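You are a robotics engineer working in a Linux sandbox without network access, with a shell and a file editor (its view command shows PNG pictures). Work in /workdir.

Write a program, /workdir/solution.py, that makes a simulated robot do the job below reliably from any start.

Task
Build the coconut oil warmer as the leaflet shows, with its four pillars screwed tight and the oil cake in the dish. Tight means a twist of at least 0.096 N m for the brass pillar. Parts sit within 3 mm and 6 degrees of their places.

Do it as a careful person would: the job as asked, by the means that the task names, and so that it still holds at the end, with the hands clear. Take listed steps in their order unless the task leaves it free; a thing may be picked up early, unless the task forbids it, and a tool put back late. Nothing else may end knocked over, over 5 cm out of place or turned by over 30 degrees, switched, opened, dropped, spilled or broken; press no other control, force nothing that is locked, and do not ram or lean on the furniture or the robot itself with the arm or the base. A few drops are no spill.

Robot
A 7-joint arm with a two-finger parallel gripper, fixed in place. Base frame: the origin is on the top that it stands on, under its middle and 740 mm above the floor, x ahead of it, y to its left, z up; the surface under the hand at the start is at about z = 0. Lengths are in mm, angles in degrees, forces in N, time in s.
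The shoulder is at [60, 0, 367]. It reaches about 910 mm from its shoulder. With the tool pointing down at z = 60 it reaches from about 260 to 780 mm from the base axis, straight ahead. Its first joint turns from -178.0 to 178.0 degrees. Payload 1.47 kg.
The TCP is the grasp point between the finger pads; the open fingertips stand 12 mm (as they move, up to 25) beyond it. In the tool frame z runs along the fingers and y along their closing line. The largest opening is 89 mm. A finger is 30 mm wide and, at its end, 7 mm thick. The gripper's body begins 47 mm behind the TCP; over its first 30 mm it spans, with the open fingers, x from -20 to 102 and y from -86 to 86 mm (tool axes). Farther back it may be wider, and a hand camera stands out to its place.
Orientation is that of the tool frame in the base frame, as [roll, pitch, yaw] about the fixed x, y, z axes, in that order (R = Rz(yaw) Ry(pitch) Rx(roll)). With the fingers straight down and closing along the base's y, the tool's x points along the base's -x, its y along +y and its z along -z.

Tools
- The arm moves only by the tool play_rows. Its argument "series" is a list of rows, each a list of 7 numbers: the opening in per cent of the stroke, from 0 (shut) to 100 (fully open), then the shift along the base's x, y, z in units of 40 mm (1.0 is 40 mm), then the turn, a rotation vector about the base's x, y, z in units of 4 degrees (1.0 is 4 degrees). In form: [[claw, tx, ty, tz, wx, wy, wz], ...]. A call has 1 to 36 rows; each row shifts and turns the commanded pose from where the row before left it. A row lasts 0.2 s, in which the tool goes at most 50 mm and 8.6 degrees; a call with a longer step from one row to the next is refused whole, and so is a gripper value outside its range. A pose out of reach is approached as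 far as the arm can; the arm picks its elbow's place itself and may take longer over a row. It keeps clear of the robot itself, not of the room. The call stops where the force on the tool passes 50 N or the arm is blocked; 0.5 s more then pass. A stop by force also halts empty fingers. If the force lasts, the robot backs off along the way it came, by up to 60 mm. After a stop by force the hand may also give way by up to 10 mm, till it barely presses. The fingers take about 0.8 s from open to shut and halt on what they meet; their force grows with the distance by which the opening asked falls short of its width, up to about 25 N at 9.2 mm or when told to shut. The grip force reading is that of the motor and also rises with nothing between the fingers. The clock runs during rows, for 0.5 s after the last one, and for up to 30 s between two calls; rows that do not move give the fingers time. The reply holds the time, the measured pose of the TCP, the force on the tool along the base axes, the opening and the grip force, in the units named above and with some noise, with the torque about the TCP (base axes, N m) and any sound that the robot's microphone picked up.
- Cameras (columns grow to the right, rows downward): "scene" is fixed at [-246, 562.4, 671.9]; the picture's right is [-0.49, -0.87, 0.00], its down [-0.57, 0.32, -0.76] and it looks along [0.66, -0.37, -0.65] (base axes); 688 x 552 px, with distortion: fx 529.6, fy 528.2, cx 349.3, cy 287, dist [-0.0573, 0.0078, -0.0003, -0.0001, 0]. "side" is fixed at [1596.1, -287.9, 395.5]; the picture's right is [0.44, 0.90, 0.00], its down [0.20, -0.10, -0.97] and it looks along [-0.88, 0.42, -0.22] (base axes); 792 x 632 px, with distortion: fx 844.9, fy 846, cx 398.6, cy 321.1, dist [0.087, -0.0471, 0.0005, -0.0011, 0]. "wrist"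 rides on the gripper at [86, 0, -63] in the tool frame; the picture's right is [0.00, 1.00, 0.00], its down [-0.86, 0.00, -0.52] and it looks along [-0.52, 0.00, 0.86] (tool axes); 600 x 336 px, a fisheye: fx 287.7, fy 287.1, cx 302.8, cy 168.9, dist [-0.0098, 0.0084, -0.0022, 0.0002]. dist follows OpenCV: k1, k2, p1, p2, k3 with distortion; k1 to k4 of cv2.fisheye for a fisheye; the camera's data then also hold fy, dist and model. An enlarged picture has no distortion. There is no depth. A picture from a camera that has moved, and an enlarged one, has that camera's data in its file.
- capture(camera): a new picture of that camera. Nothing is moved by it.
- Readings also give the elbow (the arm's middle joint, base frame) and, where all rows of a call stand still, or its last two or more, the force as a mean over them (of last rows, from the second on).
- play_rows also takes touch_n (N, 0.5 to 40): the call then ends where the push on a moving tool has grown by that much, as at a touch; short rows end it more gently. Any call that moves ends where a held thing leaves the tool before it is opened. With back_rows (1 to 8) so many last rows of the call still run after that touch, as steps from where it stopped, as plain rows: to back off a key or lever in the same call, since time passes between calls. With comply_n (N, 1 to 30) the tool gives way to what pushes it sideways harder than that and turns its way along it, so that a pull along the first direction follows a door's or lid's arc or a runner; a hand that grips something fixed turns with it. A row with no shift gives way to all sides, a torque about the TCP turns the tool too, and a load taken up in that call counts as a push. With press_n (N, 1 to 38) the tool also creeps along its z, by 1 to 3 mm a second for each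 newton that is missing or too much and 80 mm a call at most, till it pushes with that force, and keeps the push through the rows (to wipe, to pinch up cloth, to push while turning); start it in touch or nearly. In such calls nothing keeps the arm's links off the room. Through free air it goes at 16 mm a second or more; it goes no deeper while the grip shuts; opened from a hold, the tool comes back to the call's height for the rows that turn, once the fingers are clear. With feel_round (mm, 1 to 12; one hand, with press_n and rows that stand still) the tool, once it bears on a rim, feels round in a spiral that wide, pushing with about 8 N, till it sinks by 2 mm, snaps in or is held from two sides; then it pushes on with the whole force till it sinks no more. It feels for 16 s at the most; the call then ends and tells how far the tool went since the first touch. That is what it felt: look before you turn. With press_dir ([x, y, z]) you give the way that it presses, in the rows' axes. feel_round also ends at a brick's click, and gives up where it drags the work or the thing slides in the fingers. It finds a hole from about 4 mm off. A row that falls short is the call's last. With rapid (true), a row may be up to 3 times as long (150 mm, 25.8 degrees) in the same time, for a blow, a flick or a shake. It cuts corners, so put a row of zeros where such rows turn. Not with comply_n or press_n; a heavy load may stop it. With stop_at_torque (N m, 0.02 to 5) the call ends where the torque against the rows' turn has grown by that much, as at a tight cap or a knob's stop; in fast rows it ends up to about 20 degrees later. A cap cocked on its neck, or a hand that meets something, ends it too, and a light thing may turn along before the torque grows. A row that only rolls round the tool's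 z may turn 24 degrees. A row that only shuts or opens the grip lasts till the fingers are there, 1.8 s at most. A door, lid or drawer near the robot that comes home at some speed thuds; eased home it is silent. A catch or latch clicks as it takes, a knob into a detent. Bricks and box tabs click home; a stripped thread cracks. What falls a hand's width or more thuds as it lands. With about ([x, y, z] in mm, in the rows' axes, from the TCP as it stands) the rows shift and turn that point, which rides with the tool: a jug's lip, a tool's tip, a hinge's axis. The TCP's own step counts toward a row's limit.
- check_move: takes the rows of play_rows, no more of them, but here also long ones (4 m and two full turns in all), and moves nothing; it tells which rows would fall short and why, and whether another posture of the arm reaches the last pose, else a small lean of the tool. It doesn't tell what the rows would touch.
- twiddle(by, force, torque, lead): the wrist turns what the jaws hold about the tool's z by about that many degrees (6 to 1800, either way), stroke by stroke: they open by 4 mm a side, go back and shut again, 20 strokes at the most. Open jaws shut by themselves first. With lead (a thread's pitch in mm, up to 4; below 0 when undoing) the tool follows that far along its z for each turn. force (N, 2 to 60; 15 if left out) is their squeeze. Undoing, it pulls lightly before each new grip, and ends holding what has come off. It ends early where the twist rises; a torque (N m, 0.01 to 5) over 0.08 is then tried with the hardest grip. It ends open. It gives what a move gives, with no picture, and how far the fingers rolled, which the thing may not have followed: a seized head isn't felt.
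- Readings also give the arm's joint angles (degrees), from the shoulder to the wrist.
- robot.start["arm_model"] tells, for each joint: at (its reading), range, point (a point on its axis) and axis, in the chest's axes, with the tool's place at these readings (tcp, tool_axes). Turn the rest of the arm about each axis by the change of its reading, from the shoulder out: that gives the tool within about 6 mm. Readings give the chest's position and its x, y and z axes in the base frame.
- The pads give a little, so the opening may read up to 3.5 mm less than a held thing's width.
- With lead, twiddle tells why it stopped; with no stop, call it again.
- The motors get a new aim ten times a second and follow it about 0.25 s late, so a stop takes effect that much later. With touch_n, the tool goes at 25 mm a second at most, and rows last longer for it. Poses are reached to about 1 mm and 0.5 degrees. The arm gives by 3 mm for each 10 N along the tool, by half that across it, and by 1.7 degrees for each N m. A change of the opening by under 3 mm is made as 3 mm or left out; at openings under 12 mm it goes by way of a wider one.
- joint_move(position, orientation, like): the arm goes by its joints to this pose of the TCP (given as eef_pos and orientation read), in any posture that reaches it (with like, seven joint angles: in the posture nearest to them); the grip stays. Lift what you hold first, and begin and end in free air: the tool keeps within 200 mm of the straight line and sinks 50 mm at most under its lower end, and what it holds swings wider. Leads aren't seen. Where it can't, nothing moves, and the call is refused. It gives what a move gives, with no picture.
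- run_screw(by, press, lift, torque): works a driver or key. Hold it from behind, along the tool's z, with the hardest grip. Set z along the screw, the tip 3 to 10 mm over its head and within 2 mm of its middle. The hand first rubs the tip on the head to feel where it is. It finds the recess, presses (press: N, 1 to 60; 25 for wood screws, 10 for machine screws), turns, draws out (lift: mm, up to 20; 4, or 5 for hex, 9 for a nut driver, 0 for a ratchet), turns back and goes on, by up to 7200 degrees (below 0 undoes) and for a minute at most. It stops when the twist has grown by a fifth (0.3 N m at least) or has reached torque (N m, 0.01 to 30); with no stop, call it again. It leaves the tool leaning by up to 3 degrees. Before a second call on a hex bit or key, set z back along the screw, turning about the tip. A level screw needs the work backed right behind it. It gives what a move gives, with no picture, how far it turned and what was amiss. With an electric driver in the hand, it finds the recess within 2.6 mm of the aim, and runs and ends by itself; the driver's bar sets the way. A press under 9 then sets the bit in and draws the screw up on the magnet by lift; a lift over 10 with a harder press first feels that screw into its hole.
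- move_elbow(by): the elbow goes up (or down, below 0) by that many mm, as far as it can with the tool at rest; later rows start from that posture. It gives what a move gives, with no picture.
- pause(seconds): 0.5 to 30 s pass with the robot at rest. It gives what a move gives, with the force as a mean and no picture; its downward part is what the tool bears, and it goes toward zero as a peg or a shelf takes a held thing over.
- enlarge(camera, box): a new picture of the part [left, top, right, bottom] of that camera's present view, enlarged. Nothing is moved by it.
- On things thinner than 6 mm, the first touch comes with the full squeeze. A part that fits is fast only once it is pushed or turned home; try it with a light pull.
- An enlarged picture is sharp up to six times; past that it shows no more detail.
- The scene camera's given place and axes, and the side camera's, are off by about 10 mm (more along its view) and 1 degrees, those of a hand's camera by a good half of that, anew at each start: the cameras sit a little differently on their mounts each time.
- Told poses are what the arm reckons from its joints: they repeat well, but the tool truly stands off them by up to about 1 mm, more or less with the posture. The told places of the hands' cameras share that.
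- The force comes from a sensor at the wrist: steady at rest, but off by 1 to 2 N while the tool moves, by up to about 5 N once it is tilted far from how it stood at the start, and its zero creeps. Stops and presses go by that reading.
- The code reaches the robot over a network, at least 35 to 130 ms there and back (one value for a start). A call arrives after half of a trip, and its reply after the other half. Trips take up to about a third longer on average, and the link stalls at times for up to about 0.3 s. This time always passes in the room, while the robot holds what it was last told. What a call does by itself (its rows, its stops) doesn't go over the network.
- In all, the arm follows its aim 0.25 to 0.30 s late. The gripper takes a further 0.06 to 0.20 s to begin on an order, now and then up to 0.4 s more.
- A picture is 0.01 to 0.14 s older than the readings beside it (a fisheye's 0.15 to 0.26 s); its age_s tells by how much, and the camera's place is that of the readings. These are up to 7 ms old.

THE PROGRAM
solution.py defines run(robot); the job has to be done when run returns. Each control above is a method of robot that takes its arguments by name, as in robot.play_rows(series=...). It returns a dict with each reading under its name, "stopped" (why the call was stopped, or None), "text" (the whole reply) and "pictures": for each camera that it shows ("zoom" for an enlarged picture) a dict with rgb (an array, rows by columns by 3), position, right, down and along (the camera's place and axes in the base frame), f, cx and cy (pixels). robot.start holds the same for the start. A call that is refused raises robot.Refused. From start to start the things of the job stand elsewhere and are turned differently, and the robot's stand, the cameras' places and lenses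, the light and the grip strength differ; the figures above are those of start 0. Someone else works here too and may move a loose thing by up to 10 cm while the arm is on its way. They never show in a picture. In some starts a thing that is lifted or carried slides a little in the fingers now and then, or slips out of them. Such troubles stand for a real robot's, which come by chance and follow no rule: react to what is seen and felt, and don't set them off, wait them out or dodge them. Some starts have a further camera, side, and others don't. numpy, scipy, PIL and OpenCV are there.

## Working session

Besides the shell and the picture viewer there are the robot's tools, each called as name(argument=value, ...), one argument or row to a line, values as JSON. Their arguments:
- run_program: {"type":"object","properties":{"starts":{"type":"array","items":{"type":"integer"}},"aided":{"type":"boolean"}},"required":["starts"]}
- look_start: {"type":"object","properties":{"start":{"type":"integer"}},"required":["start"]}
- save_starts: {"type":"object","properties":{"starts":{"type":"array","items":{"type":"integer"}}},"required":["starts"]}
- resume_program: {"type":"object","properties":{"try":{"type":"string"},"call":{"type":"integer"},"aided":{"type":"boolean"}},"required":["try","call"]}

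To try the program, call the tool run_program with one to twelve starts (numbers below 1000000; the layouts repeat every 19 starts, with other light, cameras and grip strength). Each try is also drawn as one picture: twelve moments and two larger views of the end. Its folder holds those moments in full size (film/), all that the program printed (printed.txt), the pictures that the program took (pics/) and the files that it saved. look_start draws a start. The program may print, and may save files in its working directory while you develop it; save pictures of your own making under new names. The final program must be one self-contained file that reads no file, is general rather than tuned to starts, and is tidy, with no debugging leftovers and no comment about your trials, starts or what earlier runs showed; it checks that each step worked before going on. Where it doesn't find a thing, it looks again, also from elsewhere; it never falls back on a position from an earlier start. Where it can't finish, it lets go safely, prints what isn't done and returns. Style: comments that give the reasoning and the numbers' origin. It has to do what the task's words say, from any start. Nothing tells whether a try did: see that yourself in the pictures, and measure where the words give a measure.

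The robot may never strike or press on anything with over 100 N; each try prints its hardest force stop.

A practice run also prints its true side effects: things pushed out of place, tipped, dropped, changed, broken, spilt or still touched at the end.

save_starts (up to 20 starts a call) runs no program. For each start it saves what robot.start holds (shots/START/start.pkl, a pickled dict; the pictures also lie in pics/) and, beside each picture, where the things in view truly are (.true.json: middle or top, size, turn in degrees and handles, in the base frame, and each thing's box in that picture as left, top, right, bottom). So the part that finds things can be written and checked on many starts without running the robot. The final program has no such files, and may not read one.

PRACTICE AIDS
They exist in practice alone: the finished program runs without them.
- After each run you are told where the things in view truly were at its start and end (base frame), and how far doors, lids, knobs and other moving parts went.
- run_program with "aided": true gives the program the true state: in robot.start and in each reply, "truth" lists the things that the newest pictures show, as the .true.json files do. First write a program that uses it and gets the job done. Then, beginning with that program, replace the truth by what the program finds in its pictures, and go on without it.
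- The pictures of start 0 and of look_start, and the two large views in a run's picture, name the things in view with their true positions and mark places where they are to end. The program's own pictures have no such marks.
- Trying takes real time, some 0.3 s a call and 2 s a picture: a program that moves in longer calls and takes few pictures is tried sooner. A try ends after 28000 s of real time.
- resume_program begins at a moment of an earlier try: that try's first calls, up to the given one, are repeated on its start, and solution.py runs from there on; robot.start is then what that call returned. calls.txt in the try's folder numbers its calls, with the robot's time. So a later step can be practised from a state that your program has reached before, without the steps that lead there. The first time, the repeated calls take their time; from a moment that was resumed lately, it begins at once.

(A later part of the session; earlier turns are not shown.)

```bash
cd /workdir; python3 -c "
import pickle, json, glob
for s in [0]+list(range(2,19)):
    d=pickle.load(open(f'shots/{s}/start.pkl','rb'))
    print('==',s,d['eef_pos'],d['orientation'],list(d['pictures']), d['joint angles'], d['chest position'], d['pictures']['scene']['position'], d['pictures']['scene']['rgb'].shape, d['pictures']['wrist']['rgb'].shape)
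    T={}
    for f in glob.glob(f'shots/{s}/pics/*.true.json'):
        for t in json.load(open(f))['things']:
            T[(t['name'],tuple(t['centre']))]=t
    for k in sorted(T):
        t=T[k]; print('   ',t['name'],t['centre'],t['size'],t['yaw'],t['foot_top_z'], {a:b for a,b in t.items() if a not in ('name','centre','size','yaw','tilt','foot_top_z','box')} or '')
"
```

```text
== 0 [483.2, 227.7, 247.6] [-180.0, 0.0, -180.0] ['scene', 'wrist', 'side'] [4.8, 8.1, 24.3, 121.7, -4.3, 50.9, -148.5] [0.1, 0.2, 366.9] [-246.   562.4  671.9] (552, 688, 3) (336, 600, 3)
    brass pillar [127.0, 323.0, 50.0] [18.0, 18.0, 89.0] 19.0 [5.0, 94.0] 
    brass pillar [144.0, 270.0, 50.0] [18.0, 18.0, 89.0] 19.0 [5.0, 94.0] 
    brass pillar [197.0, 288.0, 50.0] [18.0, 18.0, 89.0] 19.0 [5.0, 94.0] 
    brass pillar [251.0, 306.0, 50.0] [18.0, 18.0, 89.0] 19.0 [5.0, 94.0] 
    candle cup [275.0, 182.0, 7.0] [43.0, 43.0, 14.0] 93.0 [0.0, 14.0] 
    coconut oil cake [43.0, 372.0, 9.0] [40.0, 40.0, 18.0] -141.0 [0.0, 18.0] 
    glass chimney [842.0, 289.0, 28.0] [58.0, 57.0, 56.0] 140.0 [0.0, 56.0] 
    leaflet [336.0, 528.0, 133.0] [420.0, 193.0, 265.0] 2.0 [0.0, 265.0] 
    oil dipper [233.0, 359.0, 63.0] [20.0, 20.0, 115.0] 19.0 [5.0, 120.0] 
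    plate rest [632.0, 302.0, 6.0] [76.0, 128.0, 12.0] 3.0 [0.0, 12.0] 
    round brush [180.0, 341.0, 69.0] [16.0, 16.0, 128.0] 19.0 [5.0, 133.0] 
    slate base [425.0, 219.0, 23.0] [210.0, 150.0, 46.0] -92.0 [0.0, 46.0] 
    teal dish [268.0, -6.0, 21.0] [58.0, 58.0, 42.0] 129.0 [0.0, 42.0] 
    teal lid [707.0, 434.0, 15.0] [58.0, 58.0, 29.0] -36.0 [0.0, 29.0] 
    tealight [553.0, 68.0, 9.0] [37.0, 36.0, 18.0] 138.0 [0.0, 18.0] 
    top plate [632.0, 302.0, 16.0] [118.0, 118.0, 8.0] 3.0 [12.0, 20.0] 
== 2 [442.8, -134.4, 298.6] [180.0, 0.0, 180.0] ['scene', 'wrist', 'side'] [-106.9, -50.9, 71.4, 129.0, 48.7, 78.3, 121.8] [0.0, 0.1, 367.0] [1337.7  633.8 1057.5] (552, 688, 3) (336, 600, 3)
    brass pillar [633.0, 284.0, 50.0] [18.0, 18.0, 89.0] 159.0 [5.0, 94.0] 
    brass pillar [686.0, 264.0, 50.0] [18.0, 18.0, 89.0] 159.0 [5.0, 94.0] 
    brass pillar [718.0, 191.0, 50.0] [18.0, 18.0, 89.0] 159.0 [5.0, 94.0] 
    brass pillar [738.0, 244.0, 50.0] [18.0, 18.0, 89.0] 159.0 [5.0, 94.0] 
    candle cup [283.0, 296.0, 7.0] [43.0, 43.0, 14.0] 178.0 [0.0, 14.0] 
    coconut oil cake [690.0, 6.0, 9.0] [40.0, 40.0, 18.0] 54.0 [0.0, 18.0] 
    glass chimney [47.0, 314.0, 28.0] [58.0, 57.0, 56.0] -177.0 [0.0, 56.0] 
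    leaflet [463.0, -145.0, 133.0] [420.0, 193.0, 265.0] 177.0 [0.0, 265.0] 
    oil dipper [613.0, 231.0, 63.0] [20.0, 20.0, 115.0] 159.0 [5.0, 120.0] 
    plate rest [220.0, 59.0, 6.0] [76.0, 128.0, 12.0] -179.0 [0.0, 12.0] 
    round brush [666.0, 211.0, 69.0] [16.0, 16.0, 128.0] 159.0 [5.0, 133.0] 
    slate base [433.0, 284.0, 23.0] [210.0, 150.0, 46.0] 73.0 [0.0, 46.0] 
    teal dish [845.0, 174.0, 21.0] [58.0, 58.0, 42.0] -46.0 [0.0, 42.0] 
    teal lid [178.0, 281.0, 15.0] [58.0, 58.0, 29.0] -149.0 [0.0, 29.0] 
    tealight [437.0, 77.0, 9.0] [37.0, 36.0, 18.0] -176.0 [0.0, 18.0] 
    top plate [220.0, 59.0, 16.0] [118.0, 118.0, 8.0] -179.0 [12.0, 20.0] 
== 3 [357.7, 104.7, 259.5] [179.9, 0.0, -180.0] ['scene', 'wrist', 'side'] [67.5, -36.5, -46.3, 151.7, -30.0, 59.1, -136.0] [0.0, -0.1, 366.9] [1234.   319.2  742. ] (552, 688, 3) (336, 600, 3)
    brass pillar [524.0, 300.0, 50.0] [18.0, 18.0, 89.0] -161.0 [5.0, 94.0] 
    brass pillar [577.0, 318.0, 50.0] [18.0, 18.0, 89.0] -161.0 [5.0, 94.0] 
    brass pillar [630.0, 337.0, 50.0] [18.0, 18.0, 89.0] -161.0 [5.0, 94.0] 
    brass pillar [648.0, 284.0, 50.0] [18.0, 18.0, 89.0] -161.0 [5.0, 94.0] 
    candle cup [443.0, 367.0, 7.0] [43.0, 43.0, 14.0] 109.0 [0.0, 14.0] 
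    coconut oil cake [831.0, 177.0, 9.0] [40.0, 40.0, 18.0] -130.0 [0.0, 18.0] 
    glass chimney [296.0, 322.0, 28.0] [58.0, 57.0, 56.0] 160.0 [0.0, 56.0] 
    leaflet [492.0, -167.0, 133.0] [420.0, 193.0, 265.0] 168.0 [0.0, 265.0] 
    oil dipper [542.0, 247.0, 63.0] [20.0, 20.0, 115.0] -161.0 [5.0, 120.0] 
    plate rest [210.0, 136.0, 6.0] [76.0, 128.0, 12.0] -172.0 [0.0, 12.0] 
    round brush [595.0, 265.0, 69.0] [16.0, 16.0, 128.0] -161.0 [5.0, 133.0] 
    slate base [422.0, 105.0, 23.0] [210.0, 150.0, 46.0] -173.0 [0.0, 46.0] 
    teal dish [688.0, 119.0, 21.0] [58.0, 58.0, 42.0] 81.0 [0.0, 42.0] 
    teal lid [192.0, -4.0, 15.0] [58.0, 58.0, 29.0] -151.0 [0.0, 29.0] 
    tealight [221.0, 248.0, 9.0] [37.0, 36.0, 18.0] -178.0 [0.0, 18.0] 
    top plate [210.0, 136.0, 16.0] [118.0, 118.0, 8.0] -172.0 [12.0, 20.0] 
== 4 [457.8, 274.9, 305.7] [180.0, 0.0, 179.9] ['scene', 'wrist', 'side'] [24.0, 3.9, 10.9, 116.0, -0.8, 60.2, -144.7] [-0.1, 0.0, 366.8] [1127.5  -80.9  586.3] (552, 688, 3) (336, 600, 3)
    brass pillar [179.0, 154.0, 50.0] [18.0, 18.0, 89.0] -7.0 [5.0, 94.0] 
    brass pillar [186.0, 209.0, 50.0] [18.0, 18.0, 89.0] -7.0 [5.0, 94.0] 
    brass pillar [235.0, 147.0, 50.0] [18.0, 18.0, 89.0] -7.0 [5.0, 94.0] 
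    brass pillar [290.0, 140.0, 50.0] [18.0, 18.0, 89.0] -7.0 [5.0, 94.0] 
    candle cup [405.0, 306.0, 7.0] [43.0, 43.0, 14.0] -114.0 [0.0, 14.0] 
    coconut oil cake [87.0, 342.0, 9.0] [40.0, 40.0, 18.0] -113.0 [0.0, 18.0] 
    glass chimney [750.0, 264.0, 28.0] [58.0, 57.0, 56.0] -159.0 [0.0, 56.0] 
    leaflet [486.0, 557.0, 133.0] [420.0, 193.0, 265.0] -12.0 [0.0, 265.0] 
    oil dipper [297.0, 196.0, 63.0] [20.0, 20.0, 115.0] -7.0 [5.0, 120.0] 
    plate rest [568.0, 313.0, 6.0] [76.0, 128.0, 12.0] 13.0 [0.0, 12.0] 
    round brush [242.0, 203.0, 69.0] [16.0, 16.0, 128.0] -7.0 [5.0, 133.0] 
    slate base [432.0, 81.0, 23.0] [210.0, 150.0, 46.0] -80.0 [0.0, 46.0] 
    teal dish [214.0, 327.0, 21.0] [58.0, 58.0, 42.0] -124.0 [0.0, 42.0] 
    teal lid [646.0, 184.0, 15.0] [58.0, 58.0, 29.0] -94.0 [0.0, 29.0] 
    tealight [659.0, 28.0, 9.0] [37.0, 36.0, 18.0] 88.0 [0.0, 18.0] 
    top plate [568.0, 313.0, 16.0] [118.0, 118.0, 8.0] 13.0 [12.0, 20.0] 
== 5 [168.6, 319.1, 292.8] [-180.0, 0.0, 180.0] ['scene', 'wrist', 'side'] [64.6, -24.0, 6.3, 145.9, 3.0, 57.9, -111.3] [-0.2, 0.0, 367.0] [1190.7 -151.3 1190.3] (552, 688, 3) (336, 600, 3)
    brass pillar [232.0, 181.0, 50.0] [18.0, 18.0, 89.0] -4.0 [5.0, 94.0] 
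    brass pillar [236.0, 237.0, 50.0] [18.0, 18.0, 89.0] -4.0 [5.0, 94.0] 
    brass pillar [288.0, 177.0, 50.0] [18.0, 18.0, 89.0] -4.0 [5.0, 94.0] 
    brass pillar [344.0, 173.0, 50.0] [18.0, 18.0, 89.0] -4.0 [5.0, 94.0] 
    candle cup [543.0, 102.0, 7.0] [43.0, 43.0, 14.0] 104.0 [0.0, 14.0] 
    coconut oil cake [303.0, 359.0, 9.0] [40.0, 40.0, 18.0] -167.0 [0.0, 18.0] 
    glass chimney [661.0, 303.0, 28.0] [58.0, 57.0, 56.0] -162.0 [0.0, 56.0] 
    leaflet [446.0, 594.0, 133.0] [420.0, 193.0, 265.0] 1.0 [0.0, 265.0] 
    oil dipper [348.0, 229.0, 63.0] [20.0, 20.0, 115.0] -4.0 [5.0, 120.0] 
    parts block [290.0, 205.0, 11.0] [160.0, 100.0, 22.0] -4.0 [0.0, 22.0] 
    round brush [292.0, 233.0, 69.0] [16.0, 16.0, 128.0] -4.0 [5.0, 133.0] 
    slate base [515.0, 311.0, 23.0] [210.0, 150.0, 46.0] -92.0 [0.0, 46.0] 
    teal dish [204.0, -13.0, 21.0] [58.0, 58.0, 42.0] -13.0 [0.0, 42.0] 
    teal lid [697.0, 51.0, 15.0] [58.0, 58.0, 29.0] -69.0 [0.0, 29.0] 
    tealight [870.0, 24.0, 9.0] [37.0, 36.0, 18.0] -137.0 [0.0, 18.0] 
    top plate [807.0, 292.0, 16.0] [118.0, 118.0, 8.0] 24.0 [12.0, 20.0] 
== 6 [371.5, 275.7, 257.1] [180.0, 0.1, -180.0] ['scene', 'wrist', 'side'] [37.1, -5.0, 4.4, 134.7, 0.5, 50.2, -138.8] [-0.1, -0.1, 366.9] [1096.5 -468.   833.1] (552, 688, 3) (336, 600, 3)
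    brass pillar [295.0, 102.0, 50.0] [18.0, 18.0, 89.0] -28.0 [5.0, 94.0] 
    brass pillar [321.0, 151.0, 50.0] [18.0, 18.0, 89.0] -28.0 [5.0, 94.0] 
    brass pillar [344.0, 75.0, 50.0] [18.0, 18.0, 89.0] -28.0 [5.0, 94.0] 
    brass pillar [394.0, 49.0, 50.0] [18.0, 18.0, 89.0] -28.0 [5.0, 94.0] 
    candle cup [503.0, 162.0, 7.0] [43.0, 43.0, 14.0] 117.0 [0.0, 14.0] 
    coconut oil cake [45.0, -176.0, 9.0] [40.0, 40.0, 18.0] -145.0 [0.0, 18.0] 
    glass chimney [883.0, -72.0, 28.0] [58.0, 57.0, 56.0] -165.0 [0.0, 56.0] 
    leaflet [401.0, 311.0, 133.0] [420.0, 193.0, 265.0] 2.0 [0.0, 265.0] 
    oil dipper [420.0, 98.0, 63.0] [20.0, 20.0, 115.0] -28.0 [5.0, 120.0] 
    parts block [358.0, 100.0, 11.0] [160.0, 100.0, 22.0] -28.0 [0.0, 22.0] 
    round brush [371.0, 125.0, 69.0] [16.0, 16.0, 128.0] -28.0 [5.0, 133.0] 
    slate base [517.0, -164.0, 23.0] [210.0, 150.0, 46.0] 128.0 [0.0, 46.0] 
    teal dish [183.0, 29.0, 21.0] [58.0, 58.0, 42.0] -9.0 [0.0, 42.0] 
    teal lid [828.0, 94.0, 15.0] [58.0, 58.0, 29.0] 15.0 [0.0, 29.0] 
    tealight [798.0, -178.0, 9.0] [37.0, 36.0, 18.0] -150.0 [0.0, 18.0] 
    top plate [678.0, 59.0, 16.0] [118.0, 118.0, 8.0] -18.0 [12.0, 20.0] 
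== 7 [261.7, 312.2, 274.8] [-180.0, 0.0, -180.0] ['scene', 'wrist', 'side'] [49.3, -15.2, 7.6, 141.6, 2.5, 53.5, -124.9] [0.1, 0.0, 367.0] [ 233.  -562.2  614.8] (552, 688, 3) (336, 600, 3)
    brass pillar [189.0, 171.0, 50.0] [18.0, 18.0, 89.0] 40.0 [5.0, 94.0] 
    brass pillar [225.0, 128.0, 50.0] [18.0, 18.0, 89.0] 40.0 [5.0, 94.0] 
    brass pillar [268.0, 164.0, 50.0] [18.0, 18.0, 89.0] 40.0 [5.0, 94.0] 
    brass pillar [311.0, 199.0, 50.0] [18.0, 18.0, 89.0] 40.0 [5.0, 94.0] 
    candle cup [567.0, 124.0, 7.0] [43.0, 43.0, 14.0] 42.0 [0.0, 14.0] 
    coconut oil cake [291.0, -71.0, 9.0] [40.0, 40.0, 18.0] 157.0 [0.0, 18.0] 
    glass chimney [723.0, 358.0, 28.0] [58.0, 57.0, 56.0] 7.0 [0.0, 56.0] 
    leaflet [265.0, 610.0, 133.0] [420.0, 193.0, 265.0] 46.0 [0.0, 265.0] 
    oil dipper [275.0, 242.0, 63.0] [20.0, 20.0, 115.0] 40.0 [5.0, 120.0] 
    parts block [250.0, 185.0, 11.0] [160.0, 100.0, 22.0] 40.0 [0.0, 22.0] 
    round brush [232.0, 207.0, 69.0] [16.0, 16.0, 128.0] 40.0 [5.0, 133.0] 
    slate base [404.0, 337.0, 23.0] [210.0, 150.0, 46.0] 148.0 [0.0, 46.0] 
    teal dish [178.0, 56.0, 21.0] [58.0, 58.0, 42.0] 179.0 [0.0, 42.0] 
    teal lid [646.0, 212.0, 15.0] [58.0, 58.0, 29.0] 84.0 [0.0, 29.0] 
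    tealight [448.0, 122.0, 9.0] [37.0, 36.0, 18.0] -118.0 [0.0, 18.0] 
    top plate [519.0, 496.0, 16.0] [118.0, 118.0, 8.0] 20.0 [12.0, 20.0] 
== 8 [455.2, -85.3, 284.8] [-180.0, 0.1, -179.8] ['scene', 'wrist', 'side'] [-101.3, -54.6, 72.7, 130.2, 52.5, 79.1, 126.5] [0.0, -0.2, 367.0] [ 994.8 -652.4  665.9] (552, 688, 3) (336, 600, 3)
    brass pillar [529.0, -439.0, 50.0] [18.0, 18.0, 89.0] 122.0 [5.0, 94.0] 
    brass pillar [542.0, -563.0, 50.0] [18.0, 18.0, 89.0] 122.0 [5.0, 94.0] 
    brass pillar [559.0, -486.0, 50.0] [18.0, 18.0, 89.0] 122.0 [5.0, 94.0] 
    brass pillar [589.0, -533.0, 50.0] [18.0, 18.0, 89.0] 122.0 [5.0, 94.0] 
    candle cup [487.0, -256.0, 7.0] [43.0, 43.0, 14.0] -126.0 [0.0, 14.0] 
    coconut oil cake [621.0, -422.0, 9.0] [40.0, 40.0, 18.0] 133.0 [0.0, 18.0] 
    glass chimney [362.0, -67.0, 28.0] [58.0, 57.0, 56.0] -145.0 [0.0, 56.0] 
    oil dipper [482.0, -469.0, 63.0] [20.0, 20.0, 115.0] 122.0 [5.0, 120.0] 
    plate rest [147.0, -187.0, 6.0] [76.0, 128.0, 12.0] 135.0 [0.0, 12.0] 
    round brush [512.0, -516.0, 69.0] [16.0, 16.0, 128.0] 122.0 [5.0, 133.0] 
    slate base [377.0, -340.0, 23.0] [210.0, 150.0, 46.0] 137.0 [0.0, 46.0] 
    teal dish [346.0, -502.0, 21.0] [58.0, 58.0, 42.0] 166.0 [0.0, 42.0] 
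    teal lid [200.0, -405.0, 15.0] [58.0, 58.0, 29.0] -16.0 [0.0, 29.0] 
    tealight [242.0, 19.0, 9.0] [37.0, 36.0, 18.0] 70.0 [0.0, 18.0] 
    top plate [147.0, -187.0, 16.0] [118.0, 118.0, 8.0] 135.0 [12.0, 20.0] 
== 9 [475.0, -13.9, 313.9] [-179.9, -0.1, -179.9] ['scene', 'wrist', 'side'] [-94.3, 46.5, 108.7, 125.9, -44.8, 77.7, -146.1] [0.1, -0.1, 367.0] [952.8 646.3 735. ] (552, 688, 3) (336, 600, 3)
    brass pillar [430.0, 99.0, 50.0] [18.0, 18.0, 89.0] -180.0 [5.0, 94.0] 
    brass pillar [486.0, 100.0, 50.0] [18.0, 18.0, 89.0] -180.0 [5.0, 94.0] 
    brass pillar [542.0, 44.0, 50.0] [18.0, 18.0, 89.0] -180.0 [5.0, 94.0] 
    brass pillar [542.0, 100.0, 50.0] [18.0, 18.0, 89.0] -180.0 [5.0, 94.0] 
    candle cup [339.0, 134.0, 7.0] [43.0, 43.0, 14.0] -50.0 [0.0, 14.0] 
    coconut oil cake [616.0, 338.0, 9.0] [40.0, 40.0, 18.0] -24.0 [0.0, 18.0] 
    glass chimney [262.0, 330.0, 28.0] [58.0, 57.0, 56.0] 94.0 [0.0, 56.0] 
    leaflet [365.0, -124.0, 133.0] [420.0, 193.0, 265.0] -180.0 [0.0, 265.0] 
    oil dipper [430.0, 43.0, 63.0] [20.0, 20.0, 115.0] -180.0 [5.0, 120.0] 
    parts block [486.0, 72.0, 11.0] [160.0, 100.0, 22.0] -180.0 [0.0, 22.0] 
    round brush [486.0, 44.0, 69.0] [16.0, 16.0, 128.0] -180.0 [5.0, 133.0] 
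    slate base [426.0, 304.0, 23.0] [210.0, 150.0, 46.0] 84.0 [0.0, 46.0] 
    teal dish [752.0, 170.0, 21.0] [58.0, 58.0, 42.0] -152.0 [0.0, 42.0] 
    teal lid [342.0, 29.0, 15.0] [58.0, 58.0, 29.0] 83.0 [0.0, 29.0] 
    tealight [28.0, 331.0, 9.0] [37.0, 36.0, 18.0] 3.0 [0.0, 18.0] 
    top plate [211.0, 149.0, 16.0] [118.0, 118.0, 8.0] 147.0 [12.0, 20.0] 
== 10 [417.7, -223.6, 325.6] [180.0, 0.1, 179.8] ['scene', 'wrist', 'side'] [-34.0, -8.9, 1.9, 126.8, 0.4, 62.0, 147.8] [-0.1, 0.0, 367.0] [1278.9 -178.1  680.9] (552, 688, 3) (336, 600, 3)
    brass pillar [647.0, -279.0, 50.0] [18.0, 18.0, 89.0] 143.0 [5.0, 94.0] 
    brass pillar [691.0, -312.0, 50.0] [18.0, 18.0, 89.0] 143.0 [5.0, 94.0] 
    brass pillar [703.0, -391.0, 50.0] [18.0, 18.0, 89.0] 143.0 [5.0, 94.0] 
    brass pillar [736.0, -346.0, 50.0] [18.0, 18.0, 89.0] 143.0 [5.0, 94.0] 
    candle cup [362.0, -265.0, 7.0] [43.0, 43.0, 14.0] -70.0 [0.0, 14.0] 
    coconut oil cake [759.0, -115.0, 9.0] [40.0, 40.0, 18.0] -177.0 [0.0, 18.0] 
    glass chimney [258.0, 151.0, 28.0] [58.0, 57.0, 56.0] 165.0 [0.0, 56.0] 
    leaflet [328.0, -494.0, 133.0] [420.0, 193.0, 265.0] 142.0 [0.0, 265.0] 
    oil dipper [613.0, -324.0, 63.0] [20.0, 20.0, 115.0] 143.0 [5.0, 120.0] 
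    plate rest [283.0, -97.0, 6.0] [76.0, 128.0, 12.0] 158.0 [0.0, 12.0] 
    round brush [658.0, -357.0, 69.0] [16.0, 16.0, 128.0] 143.0 [5.0, 133.0] 
    slate base [555.0, -140.0, 23.0] [210.0, 150.0, 46.0] 138.0 [0.0, 46.0] 
    teal dish [545.0, -386.0, 21.0] [58.0, 58.0, 42.0] 25.0 [0.0, 42.0] 
    teal lid [412.0, -203.0, 15.0] [58.0, 58.0, 29.0] 136.0 [0.0, 29.0] 
    tealight [403.0, 67.0, 9.0] [37.0, 36.0, 18.0] 170.0 [0.0, 18.0] 
    top plate [283.0, -97.0, 16.0] [118.0, 118.0, 8.0] 158.0 [12.0, 20.0] 
== 11 [455.8, -81.4, 305.3] [-180.0, 0.0, -180.0] ['scene', 'wrist', 'side'] [-100.2, -54.1, 70.0, 128.3, 50.4, 81.6, 128.0] [0.1, 0.0, 366.9] [1049.2  360.2  746.1] (552, 688, 3) (336, 600, 3)
    brass pillar [646.0, 275.0, 50.0] [18.0, 18.0, 89.0] -163.0 [5.0, 94.0] 
    brass pillar [699.0, 292.0, 50.0] [18.0, 18.0, 89.0] -163.0 [5.0, 94.0] 
    brass pillar [753.0, 308.0, 50.0] [18.0, 18.0, 89.0] -163.0 [5.0, 94.0] 
    brass pillar [769.0, 255.0, 50.0] [18.0, 18.0, 89.0] -163.0 [5.0, 94.0] 
    candle cup [385.0, 395.0, 7.0] [43.0, 43.0, 14.0] 79.0 [0.0, 14.0] 
    coconut oil cake [695.0, 75.0, 9.0] [40.0, 40.0, 18.0] 19.0 [0.0, 18.0] 
    glass chimney [414.0, 92.0, 28.0] [58.0, 57.0, 56.0] 120.0 [0.0, 56.0] 
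    leaflet [365.0, -112.0, 133.0] [420.0, 193.0, 265.0] 174.0 [0.0, 265.0] 
    oil dipper [662.0, 222.0, 63.0] [20.0, 20.0, 115.0] -163.0 [5.0, 120.0] 
    plate rest [255.0, 99.0, 6.0] [76.0, 128.0, 12.0] -174.0 [0.0, 12.0] 
    round brush [716.0, 238.0, 69.0] [16.0, 16.0, 128.0] -163.0 [5.0, 133.0] 
    slate base [440.0, 235.0, 23.0] [210.0, 150.0, 46.0] 180.0 [0.0, 46.0] 
    teal dish [600.0, 100.0, 21.0] [58.0, 58.0, 42.0] 180.0 [0.0, 42.0] 
    teal lid [246.0, 384.0, 15.0] [58.0, 58.0, 29.0] -172.0 [0.0, 29.0] 
    tealight [283.0, 284.0, 9.0] [37.0, 36.0, 18.0] 4.0 [0.0, 18.0] 
    top plate [255.0, 99.0, 16.0] [118.0, 118.0, 8.0] -174.0 [12.0, 20.0] 
== 12 [301.7, 437.6, 285.4] [180.0, 0.0, 180.0] ['scene', 'wrist', 'side'] [55.8, 8.1, 5.6, 114.3, -0.9, 57.6, -118.2] [0.0, -0.0, 367.1] [1106.4  495.1  806.6] (552, 688, 3) (336, 600, 3)
    brass pillar [689.0, 247.0, 50.0] [18.0, 18.0, 89.0] -173.0 [5.0, 94.0] 
    brass pillar [745.0, 254.0, 50.0] [18.0, 18.0, 89.0] -173.0 [5.0, 94.0] 
    brass pillar [800.0, 261.0, 50.0] [18.0, 18.0, 89.0] -173.0 [5.0, 94.0] 
    brass pillar [807.0, 205.0, 50.0] [18.0, 18.0, 89.0] -173.0 [5.0, 94.0] 
    candle cup [445.0, 383.0, 7.0] [43.0, 43.0, 14.0] 173.0 [0.0, 14.0] 
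    coconut oil cake [630.0, 360.0, 9.0] [40.0, 40.0, 18.0] 145.0 [0.0, 18.0] 
    glass chimney [285.0, 323.0, 28.0] [58.0, 57.0, 56.0] 156.0 [0.0, 56.0] 
    oil dipper [696.0, 192.0, 63.0] [20.0, 20.0, 115.0] -173.0 [5.0, 120.0] 
    round brush [752.0, 199.0, 69.0] [16.0, 16.0, 128.0] -173.0 [5.0, 133.0] 
    slate base [542.0, 63.0, 23.0] [210.0, 150.0, 46.0] 87.0 [0.0, 46.0] 
    teal dish [868.0, 36.0, 21.0] [58.0, 58.0, 42.0] 147.0 [0.0, 42.0] 
    teal lid [384.0, 233.0, 15.0] [58.0, 58.0, 29.0] 171.0 [0.0, 29.0] 
    tealight [149.0, 256.0, 9.0] [37.0, 36.0, 18.0] 74.0 [0.0, 18.0] 
    top plate [305.0, 66.0, 16.0] [118.0, 118.0, 8.0] 159.0 [12.0, 20.0] 
== 13 [447.5, 291.8, 297.6] [180.0, 0.0, 180.0] ['scene', 'wrist', 'side'] [25.5, 4.6, 11.8, 116.5, -1.1, 58.9, -142.2] [-0.1, 0.0, 367.1] [1036.   532.3  821.3] (552, 688, 3) (336, 600, 3)
    brass pillar [600.0, 350.0, 50.0] [18.0, 18.0, 89.0] 176.0 [5.0, 94.0] 
    brass pillar [656.0, 347.0, 50.0] [18.0, 18.0, 89.0] 176.0 [5.0, 94.0] 
    brass pillar [708.0, 287.0, 50.0] [18.0, 18.0, 89.0] 176.0 [5.0, 94.0] 
    brass pillar [712.0, 343.0, 50.0] [18.0, 18.0, 89.0] 176.0 [5.0, 94.0] 
    candle cup [157.0, 316.0, 7.0] [43.0, 43.0, 14.0] -70.0 [0.0, 14.0] 
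    coconut oil cake [784.0, 235.0, 9.0] [40.0, 40.0, 18.0] -111.0 [0.0, 18.0] 
    glass chimney [276.0, 543.0, 28.0] [58.0, 57.0, 56.0] 1.0 [0.0, 56.0] 
    leaflet [383.0, -42.0, 133.0] [420.0, 193.0, 265.0] 174.0 [0.0, 265.0] 
    oil dipper [596.0, 294.0, 63.0] [20.0, 20.0, 115.0] 176.0 [5.0, 120.0] 
    parts block [654.0, 319.0, 11.0] [160.0, 100.0, 22.0] 176.0 [0.0, 22.0] 
    round brush [652.0, 291.0, 69.0] [16.0, 16.0, 128.0] 176.0 [5.0, 133.0] 
    slate base [376.0, 354.0, 23.0] [210.0, 150.0, 46.0] 96.0 [0.0, 46.0] 
    teal dish [573.0, 199.0, 21.0] [58.0, 58.0, 42.0] -127.0 [0.0, 42.0] 
    teal lid [-4.0, 330.0, 15.0] [58.0, 58.0, 29.0] -153.0 [0.0, 29.0] 
    tealight [175.0, 392.0, 9.0] [37.0, 36.0, 18.0] 58.0 [0.0, 18.0] 
    top plate [189.0, 196.0, 16.0] [118.0, 118.0, 8.0] 170.0 [12.0, 20.0] 
== 14 [284.9, 271.0, 286.6] [180.0, 0.0, -180.0] ['scene', 'wrist', 'side'] [42.3, -20.2, 7.7, 144.0, 3.2, 56.2, -132.3] [0.0, -0.0, 366.9] [906.  796.8 745.8] (552, 688, 3) (336, 600, 3)
    brass pillar [620.0, 262.0, 50.0] [18.0, 18.0, 89.0] -180.0 [5.0, 94.0] 
    brass pillar [676.0, 262.0, 50.0] [18.0, 18.0, 89.0] -180.0 [5.0, 94.0] 
    brass pillar [732.0, 206.0, 50.0] [18.0, 18.0, 89.0] -180.0 [5.0, 94.0] 
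    brass pillar [732.0, 262.0, 50.0] [18.0, 18.0, 89.0] -180.0 [5.0, 94.0] 
    candle cup [355.0, 407.0, 7.0] [43.0, 43.0, 14.0] -32.0 [0.0, 14.0] 
    coconut oil cake [590.0, 426.0, 9.0] [40.0, 40.0, 18.0] -1.0 [0.0, 18.0] 
    glass chimney [115.0, 425.0, 28.0] [58.0, 57.0, 56.0] 47.0 [0.0, 56.0] 
    oil dipper [620.0, 206.0, 63.0] [20.0, 20.0, 115.0] -180.0 [5.0, 120.0] 
    plate rest [219.0, 187.0, 6.0] [76.0, 128.0, 12.0] 178.0 [0.0, 12.0] 
    round brush [676.0, 206.0, 69.0] [16.0, 16.0, 128.0] -180.0 [5.0, 133.0] 
    slate base [429.0, 196.0, 23.0] [210.0, 150.0, 46.0] -45.0 [0.0, 46.0] 
    teal dish [654.0, 78.0, 21.0] [58.0, 58.0, 42.0] -126.0 [0.0, 42.0] 
    teal lid [49.0, 289.0, 15.0] [58.0, 58.0, 29.0] 150.0 [0.0, 29.0] 
    tealight [280.0, 459.0, 9.0] [37.0, 36.0, 18.0] -124.0 [0.0, 18.0] 
    top plate [219.0, 187.0, 16.0] [118.0, 118.0, 8.0] 178.0 [12.0, 20.0] 
== 15 [214.3, 338.1, 273.0] [-180.0, 0.0, -179.9] ['scene', 'wrist', 'side'] [58.2, -15.1, 7.1, 141.9, 2.3, 53.1, -116.5] [0.0, 0.2, 366.8] [882.  517.7 864.5] (552, 688, 3) (336, 600, 3)
    brass pillar [644.0, 316.0, 50.0] [18.0, 18.0, 89.0] -166.0 [5.0, 94.0] 
    brass pillar [699.0, 330.0, 50.0] [18.0, 18.0, 89.0] -166.0 [5.0, 94.0] 
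    brass pillar [753.0, 343.0, 50.0] [18.0, 18.0, 89.0] -166.0 [5.0, 94.0] 
    brass pillar [767.0, 289.0, 50.0] [18.0, 18.0, 89.0] -166.0 [5.0, 94.0] 
    candle cup [405.0, 446.0, 7.0] [43.0, 43.0, 14.0] 168.0 [0.0, 14.0] 
    coconut oil cake [634.0, 190.0, 9.0] [40.0, 40.0, 18.0] -109.0 [0.0, 18.0] 
    glass chimney [288.0, 416.0, 28.0] [58.0, 57.0, 56.0] 71.0 [0.0, 56.0] 
    oil dipper [658.0, 262.0, 63.0] [20.0, 20.0, 115.0] -166.0 [5.0, 120.0] 
    plate rest [264.0, 251.0, 6.0] [76.0, 128.0, 12.0] 169.0 [0.0, 12.0] 
    round brush [712.0, 275.0, 69.0] [16.0, 16.0, 128.0] -166.0 [5.0, 133.0] 
    slate base [488.0, 249.0, 23.0] [210.0, 150.0, 46.0] -90.0 [0.0, 46.0] 
    teal dish [599.0, 512.0, 21.0] [58.0, 58.0, 42.0] 85.0 [0.0, 42.0] 
    teal lid [115.0, 302.0, 15.0] [58.0, 58.0, 29.0] -146.0 [0.0, 29.0] 
    tealight [340.0, 127.0, 9.0] [37.0, 36.0, 18.0] -142.0 [0.0, 18.0] 
    top plate [264.0, 251.0, 16.0] [118.0, 118.0, 8.0] 169.0 [12.0, 20.0] 
== 16 [453.3, 94.4, 348.2] [-180.0, 0.0, 179.9] ['scene', 'wrist', 'side'] [93.7, -40.5, -64.5, 124.8, -36.8, 78.2, -135.4] [-0.0, 0.0, 367.0] [ 19.1 584.7 856. ] (552, 688, 3) (336, 600, 3)
    brass pillar [658.0, 159.0, 50.0] [18.0, 18.0, 89.0] 180.0 [5.0, 94.0] 
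    brass pillar [714.0, 159.0, 50.0] [18.0, 18.0, 89.0] 180.0 [5.0, 94.0] 
    brass pillar [770.0, 102.0, 50.0] [18.0, 18.0, 89.0] 180.0 [5.0, 94.0] 
    brass pillar [770.0, 158.0, 50.0] [18.0, 18.0, 89.0] 180.0 [5.0, 94.0] 
    candle cup [337.0, 188.0, 7.0] [43.0, 43.0, 14.0] 116.0 [0.0, 14.0] 
    coconut oil cake [629.0, 334.0, 9.0] [40.0, 40.0, 18.0] 159.0 [0.0, 18.0] 
    glass chimney [204.0, 271.0, 28.0] [58.0, 57.0, 56.0] -70.0 [0.0, 56.0] 
    oil dipper [658.0, 103.0, 63.0] [20.0, 20.0, 115.0] 180.0 [5.0, 120.0] 
    parts block [714.0, 131.0, 11.0] [160.0, 100.0, 22.0] 180.0 [0.0, 22.0] 
    plate rest [326.0, -23.0, 6.0] [76.0, 128.0, 12.0] 158.0 [0.0, 12.0] 
    round brush [714.0, 103.0, 69.0] [16.0, 16.0, 128.0] 180.0 [5.0, 133.0] 
    slate base [511.0, 126.0, 23.0] [210.0, 150.0, 46.0] 95.0 [0.0, 46.0] 
    teal dish [775.0, -108.0, 21.0] [58.0, 58.0, 42.0] -15.0 [0.0, 42.0] 
    teal lid [173.0, -66.0, 15.0] [58.0, 58.0, 29.0] 170.0 [0.0, 29.0] 
    tealight [528.0, -45.0, 9.0] [37.0, 36.0, 18.0] -83.0 [0.0, 18.0] 
    top plate [326.0, -23.0, 16.0] [118.0, 118.0, 8.0] 158.0 [12.0, 20.0] 
== 17 [320.7, -274.3, 300.4] [180.0, 0.0, -179.9] ['scene', 'wrist', 'side'] [-52.2, -15.8, 5.4, 137.8, 1.7, 58.0, 132.1] [0.1, 0.0, 366.9] [1015.5 -258.4  958.1] (552, 688, 3) (336, 600, 3)
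    brass pillar [502.0, -299.0, 50.0] [18.0, 18.0, 89.0] 149.0 [5.0, 94.0] 
    brass pillar [550.0, -328.0, 50.0] [18.0, 18.0, 89.0] 149.0 [5.0, 94.0] 
    brass pillar [568.0, -405.0, 50.0] [18.0, 18.0, 89.0] 149.0 [5.0, 94.0] 
    brass pillar [597.0, -357.0, 50.0] [18.0, 18.0, 89.0] 149.0 [5.0, 94.0] 
    candle cup [631.0, -111.0, 7.0] [43.0, 43.0, 14.0] -44.0 [0.0, 14.0] 
    coconut oil cake [812.0, -183.0, 9.0] [40.0, 40.0, 18.0] 114.0 [0.0, 18.0] 
    glass chimney [326.0, 256.0, 28.0] [58.0, 57.0, 56.0] -151.0 [0.0, 56.0] 
    leaflet [261.0, -421.0, 133.0] [420.0, 193.0, 265.0] 126.0 [0.0, 265.0] 
    oil dipper [473.0, -347.0, 63.0] [20.0, 20.0, 115.0] 149.0 [5.0, 120.0] 
    parts block [535.0, -352.0, 11.0] [160.0, 100.0, 22.0] 149.0 [0.0, 22.0] 
    round brush [520.0, -376.0, 69.0] [16.0, 16.0, 128.0] 149.0 [5.0, 133.0] 
    slate base [388.0, -167.0, 23.0] [210.0, 150.0, 46.0] -154.0 [0.0, 46.0] 
    teal dish [713.0, -284.0, 21.0] [58.0, 58.0, 42.0] -110.0 [0.0, 42.0] 
    teal lid [368.0, 81.0, 15.0] [58.0, 58.0, 29.0] -168.0 [0.0, 29.0] 
    tealight [466.0, 11.0, 9.0] [37.0, 36.0, 18.0] 24.0 [0.0, 18.0] 
    top plate [220.0, 31.0, 16.0] [118.0, 118.0, 8.0] 145.0 [12.0, 20.0] 
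== 18 [451.7, -100.7, 345.2] [-180.0, -0.1, -179.9] ['scene', 'wrist', 'side'] [-101.5, -50.5, 65.8, 124.1, 45.0, 84.6, 127.8] [-0.1, -0.2, 367.0] [979.2 553.6 858.3] (552, 688, 3) (336, 600, 3)
    brass pillar [629.0, 295.0, 50.0] [18.0, 18.0, 89.0] -163.0 [5.0, 94.0] 
    brass pillar [683.0, 311.0, 50.0] [18.0, 18.0, 89.0] -163.0 [5.0, 94.0] 
    brass pillar [736.0, 327.0, 50.0] [18.0, 18.0, 89.0] -163.0 [5.0, 94.0] 
    brass pillar [753.0, 274.0, 50.0] [18.0, 18.0, 89.0] -163.0 [5.0, 94.0] 
    candle cup [457.0, 151.0, 7.0] [43.0, 43.0, 14.0] 157.0 [0.0, 14.0] 
    coconut oil cake [679.0, 5.0, 9.0] [40.0, 40.0, 18.0] -31.0 [0.0, 18.0] 
    glass chimney [442.0, 486.0, 28.0] [58.0, 57.0, 56.0] -155.0 [0.0, 56.0] 
    leaflet [405.0, -25.0, 133.0] [420.0, 193.0, 265.0] 178.0 [0.0, 265.0] 
    oil dipper [646.0, 241.0, 63.0] [20.0, 20.0, 115.0] -163.0 [5.0, 120.0] 
    round brush [699.0, 258.0, 69.0] [16.0, 16.0, 128.0] -163.0 [5.0, 133.0] 
    slate base [465.0, 282.0, 23.0] [210.0, 150.0, 46.0] 179.0 [0.0, 46.0] 
    teal dish [722.0, 501.0, 21.0] [58.0, 58.0, 42.0] -78.0 [0.0, 42.0] 
    teal lid [330.0, 478.0, 15.0] [58.0, 58.0, 29.0] 140.0 [0.0, 29.0] 
    tealight [276.0, 372.0, 9.0] [37.0, 36.0, 18.0] 139.0 [0.0, 18.0] 
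    top plate [215.0, 239.0, 16.0] [118.0, 118.0, 8.0] 179.0 [12.0, 20.0] 
```

```bash
cd /workdir; mkdir -p v; python3 -c "
import cv2, numpy as np
S=[0]+list(range(2,19))
for k in range(3):
    ims=[cv2.resize(cv2.imread(f'shots/{s}/pics/000_scene.png'),(660,530)) for s in S[6*k:6*k+6]]
    for im,s in zip(ims,S[6*k:]): cv2.putText(im,str(s),(10,30),0,1,(0,0,255),2)
    cv2.imwrite(f'v/scenes{k}.png',np.vstack([np.hstack(ims[:3]),np.hstack(ims[3:])]))
"
```

```text
(no output)
```

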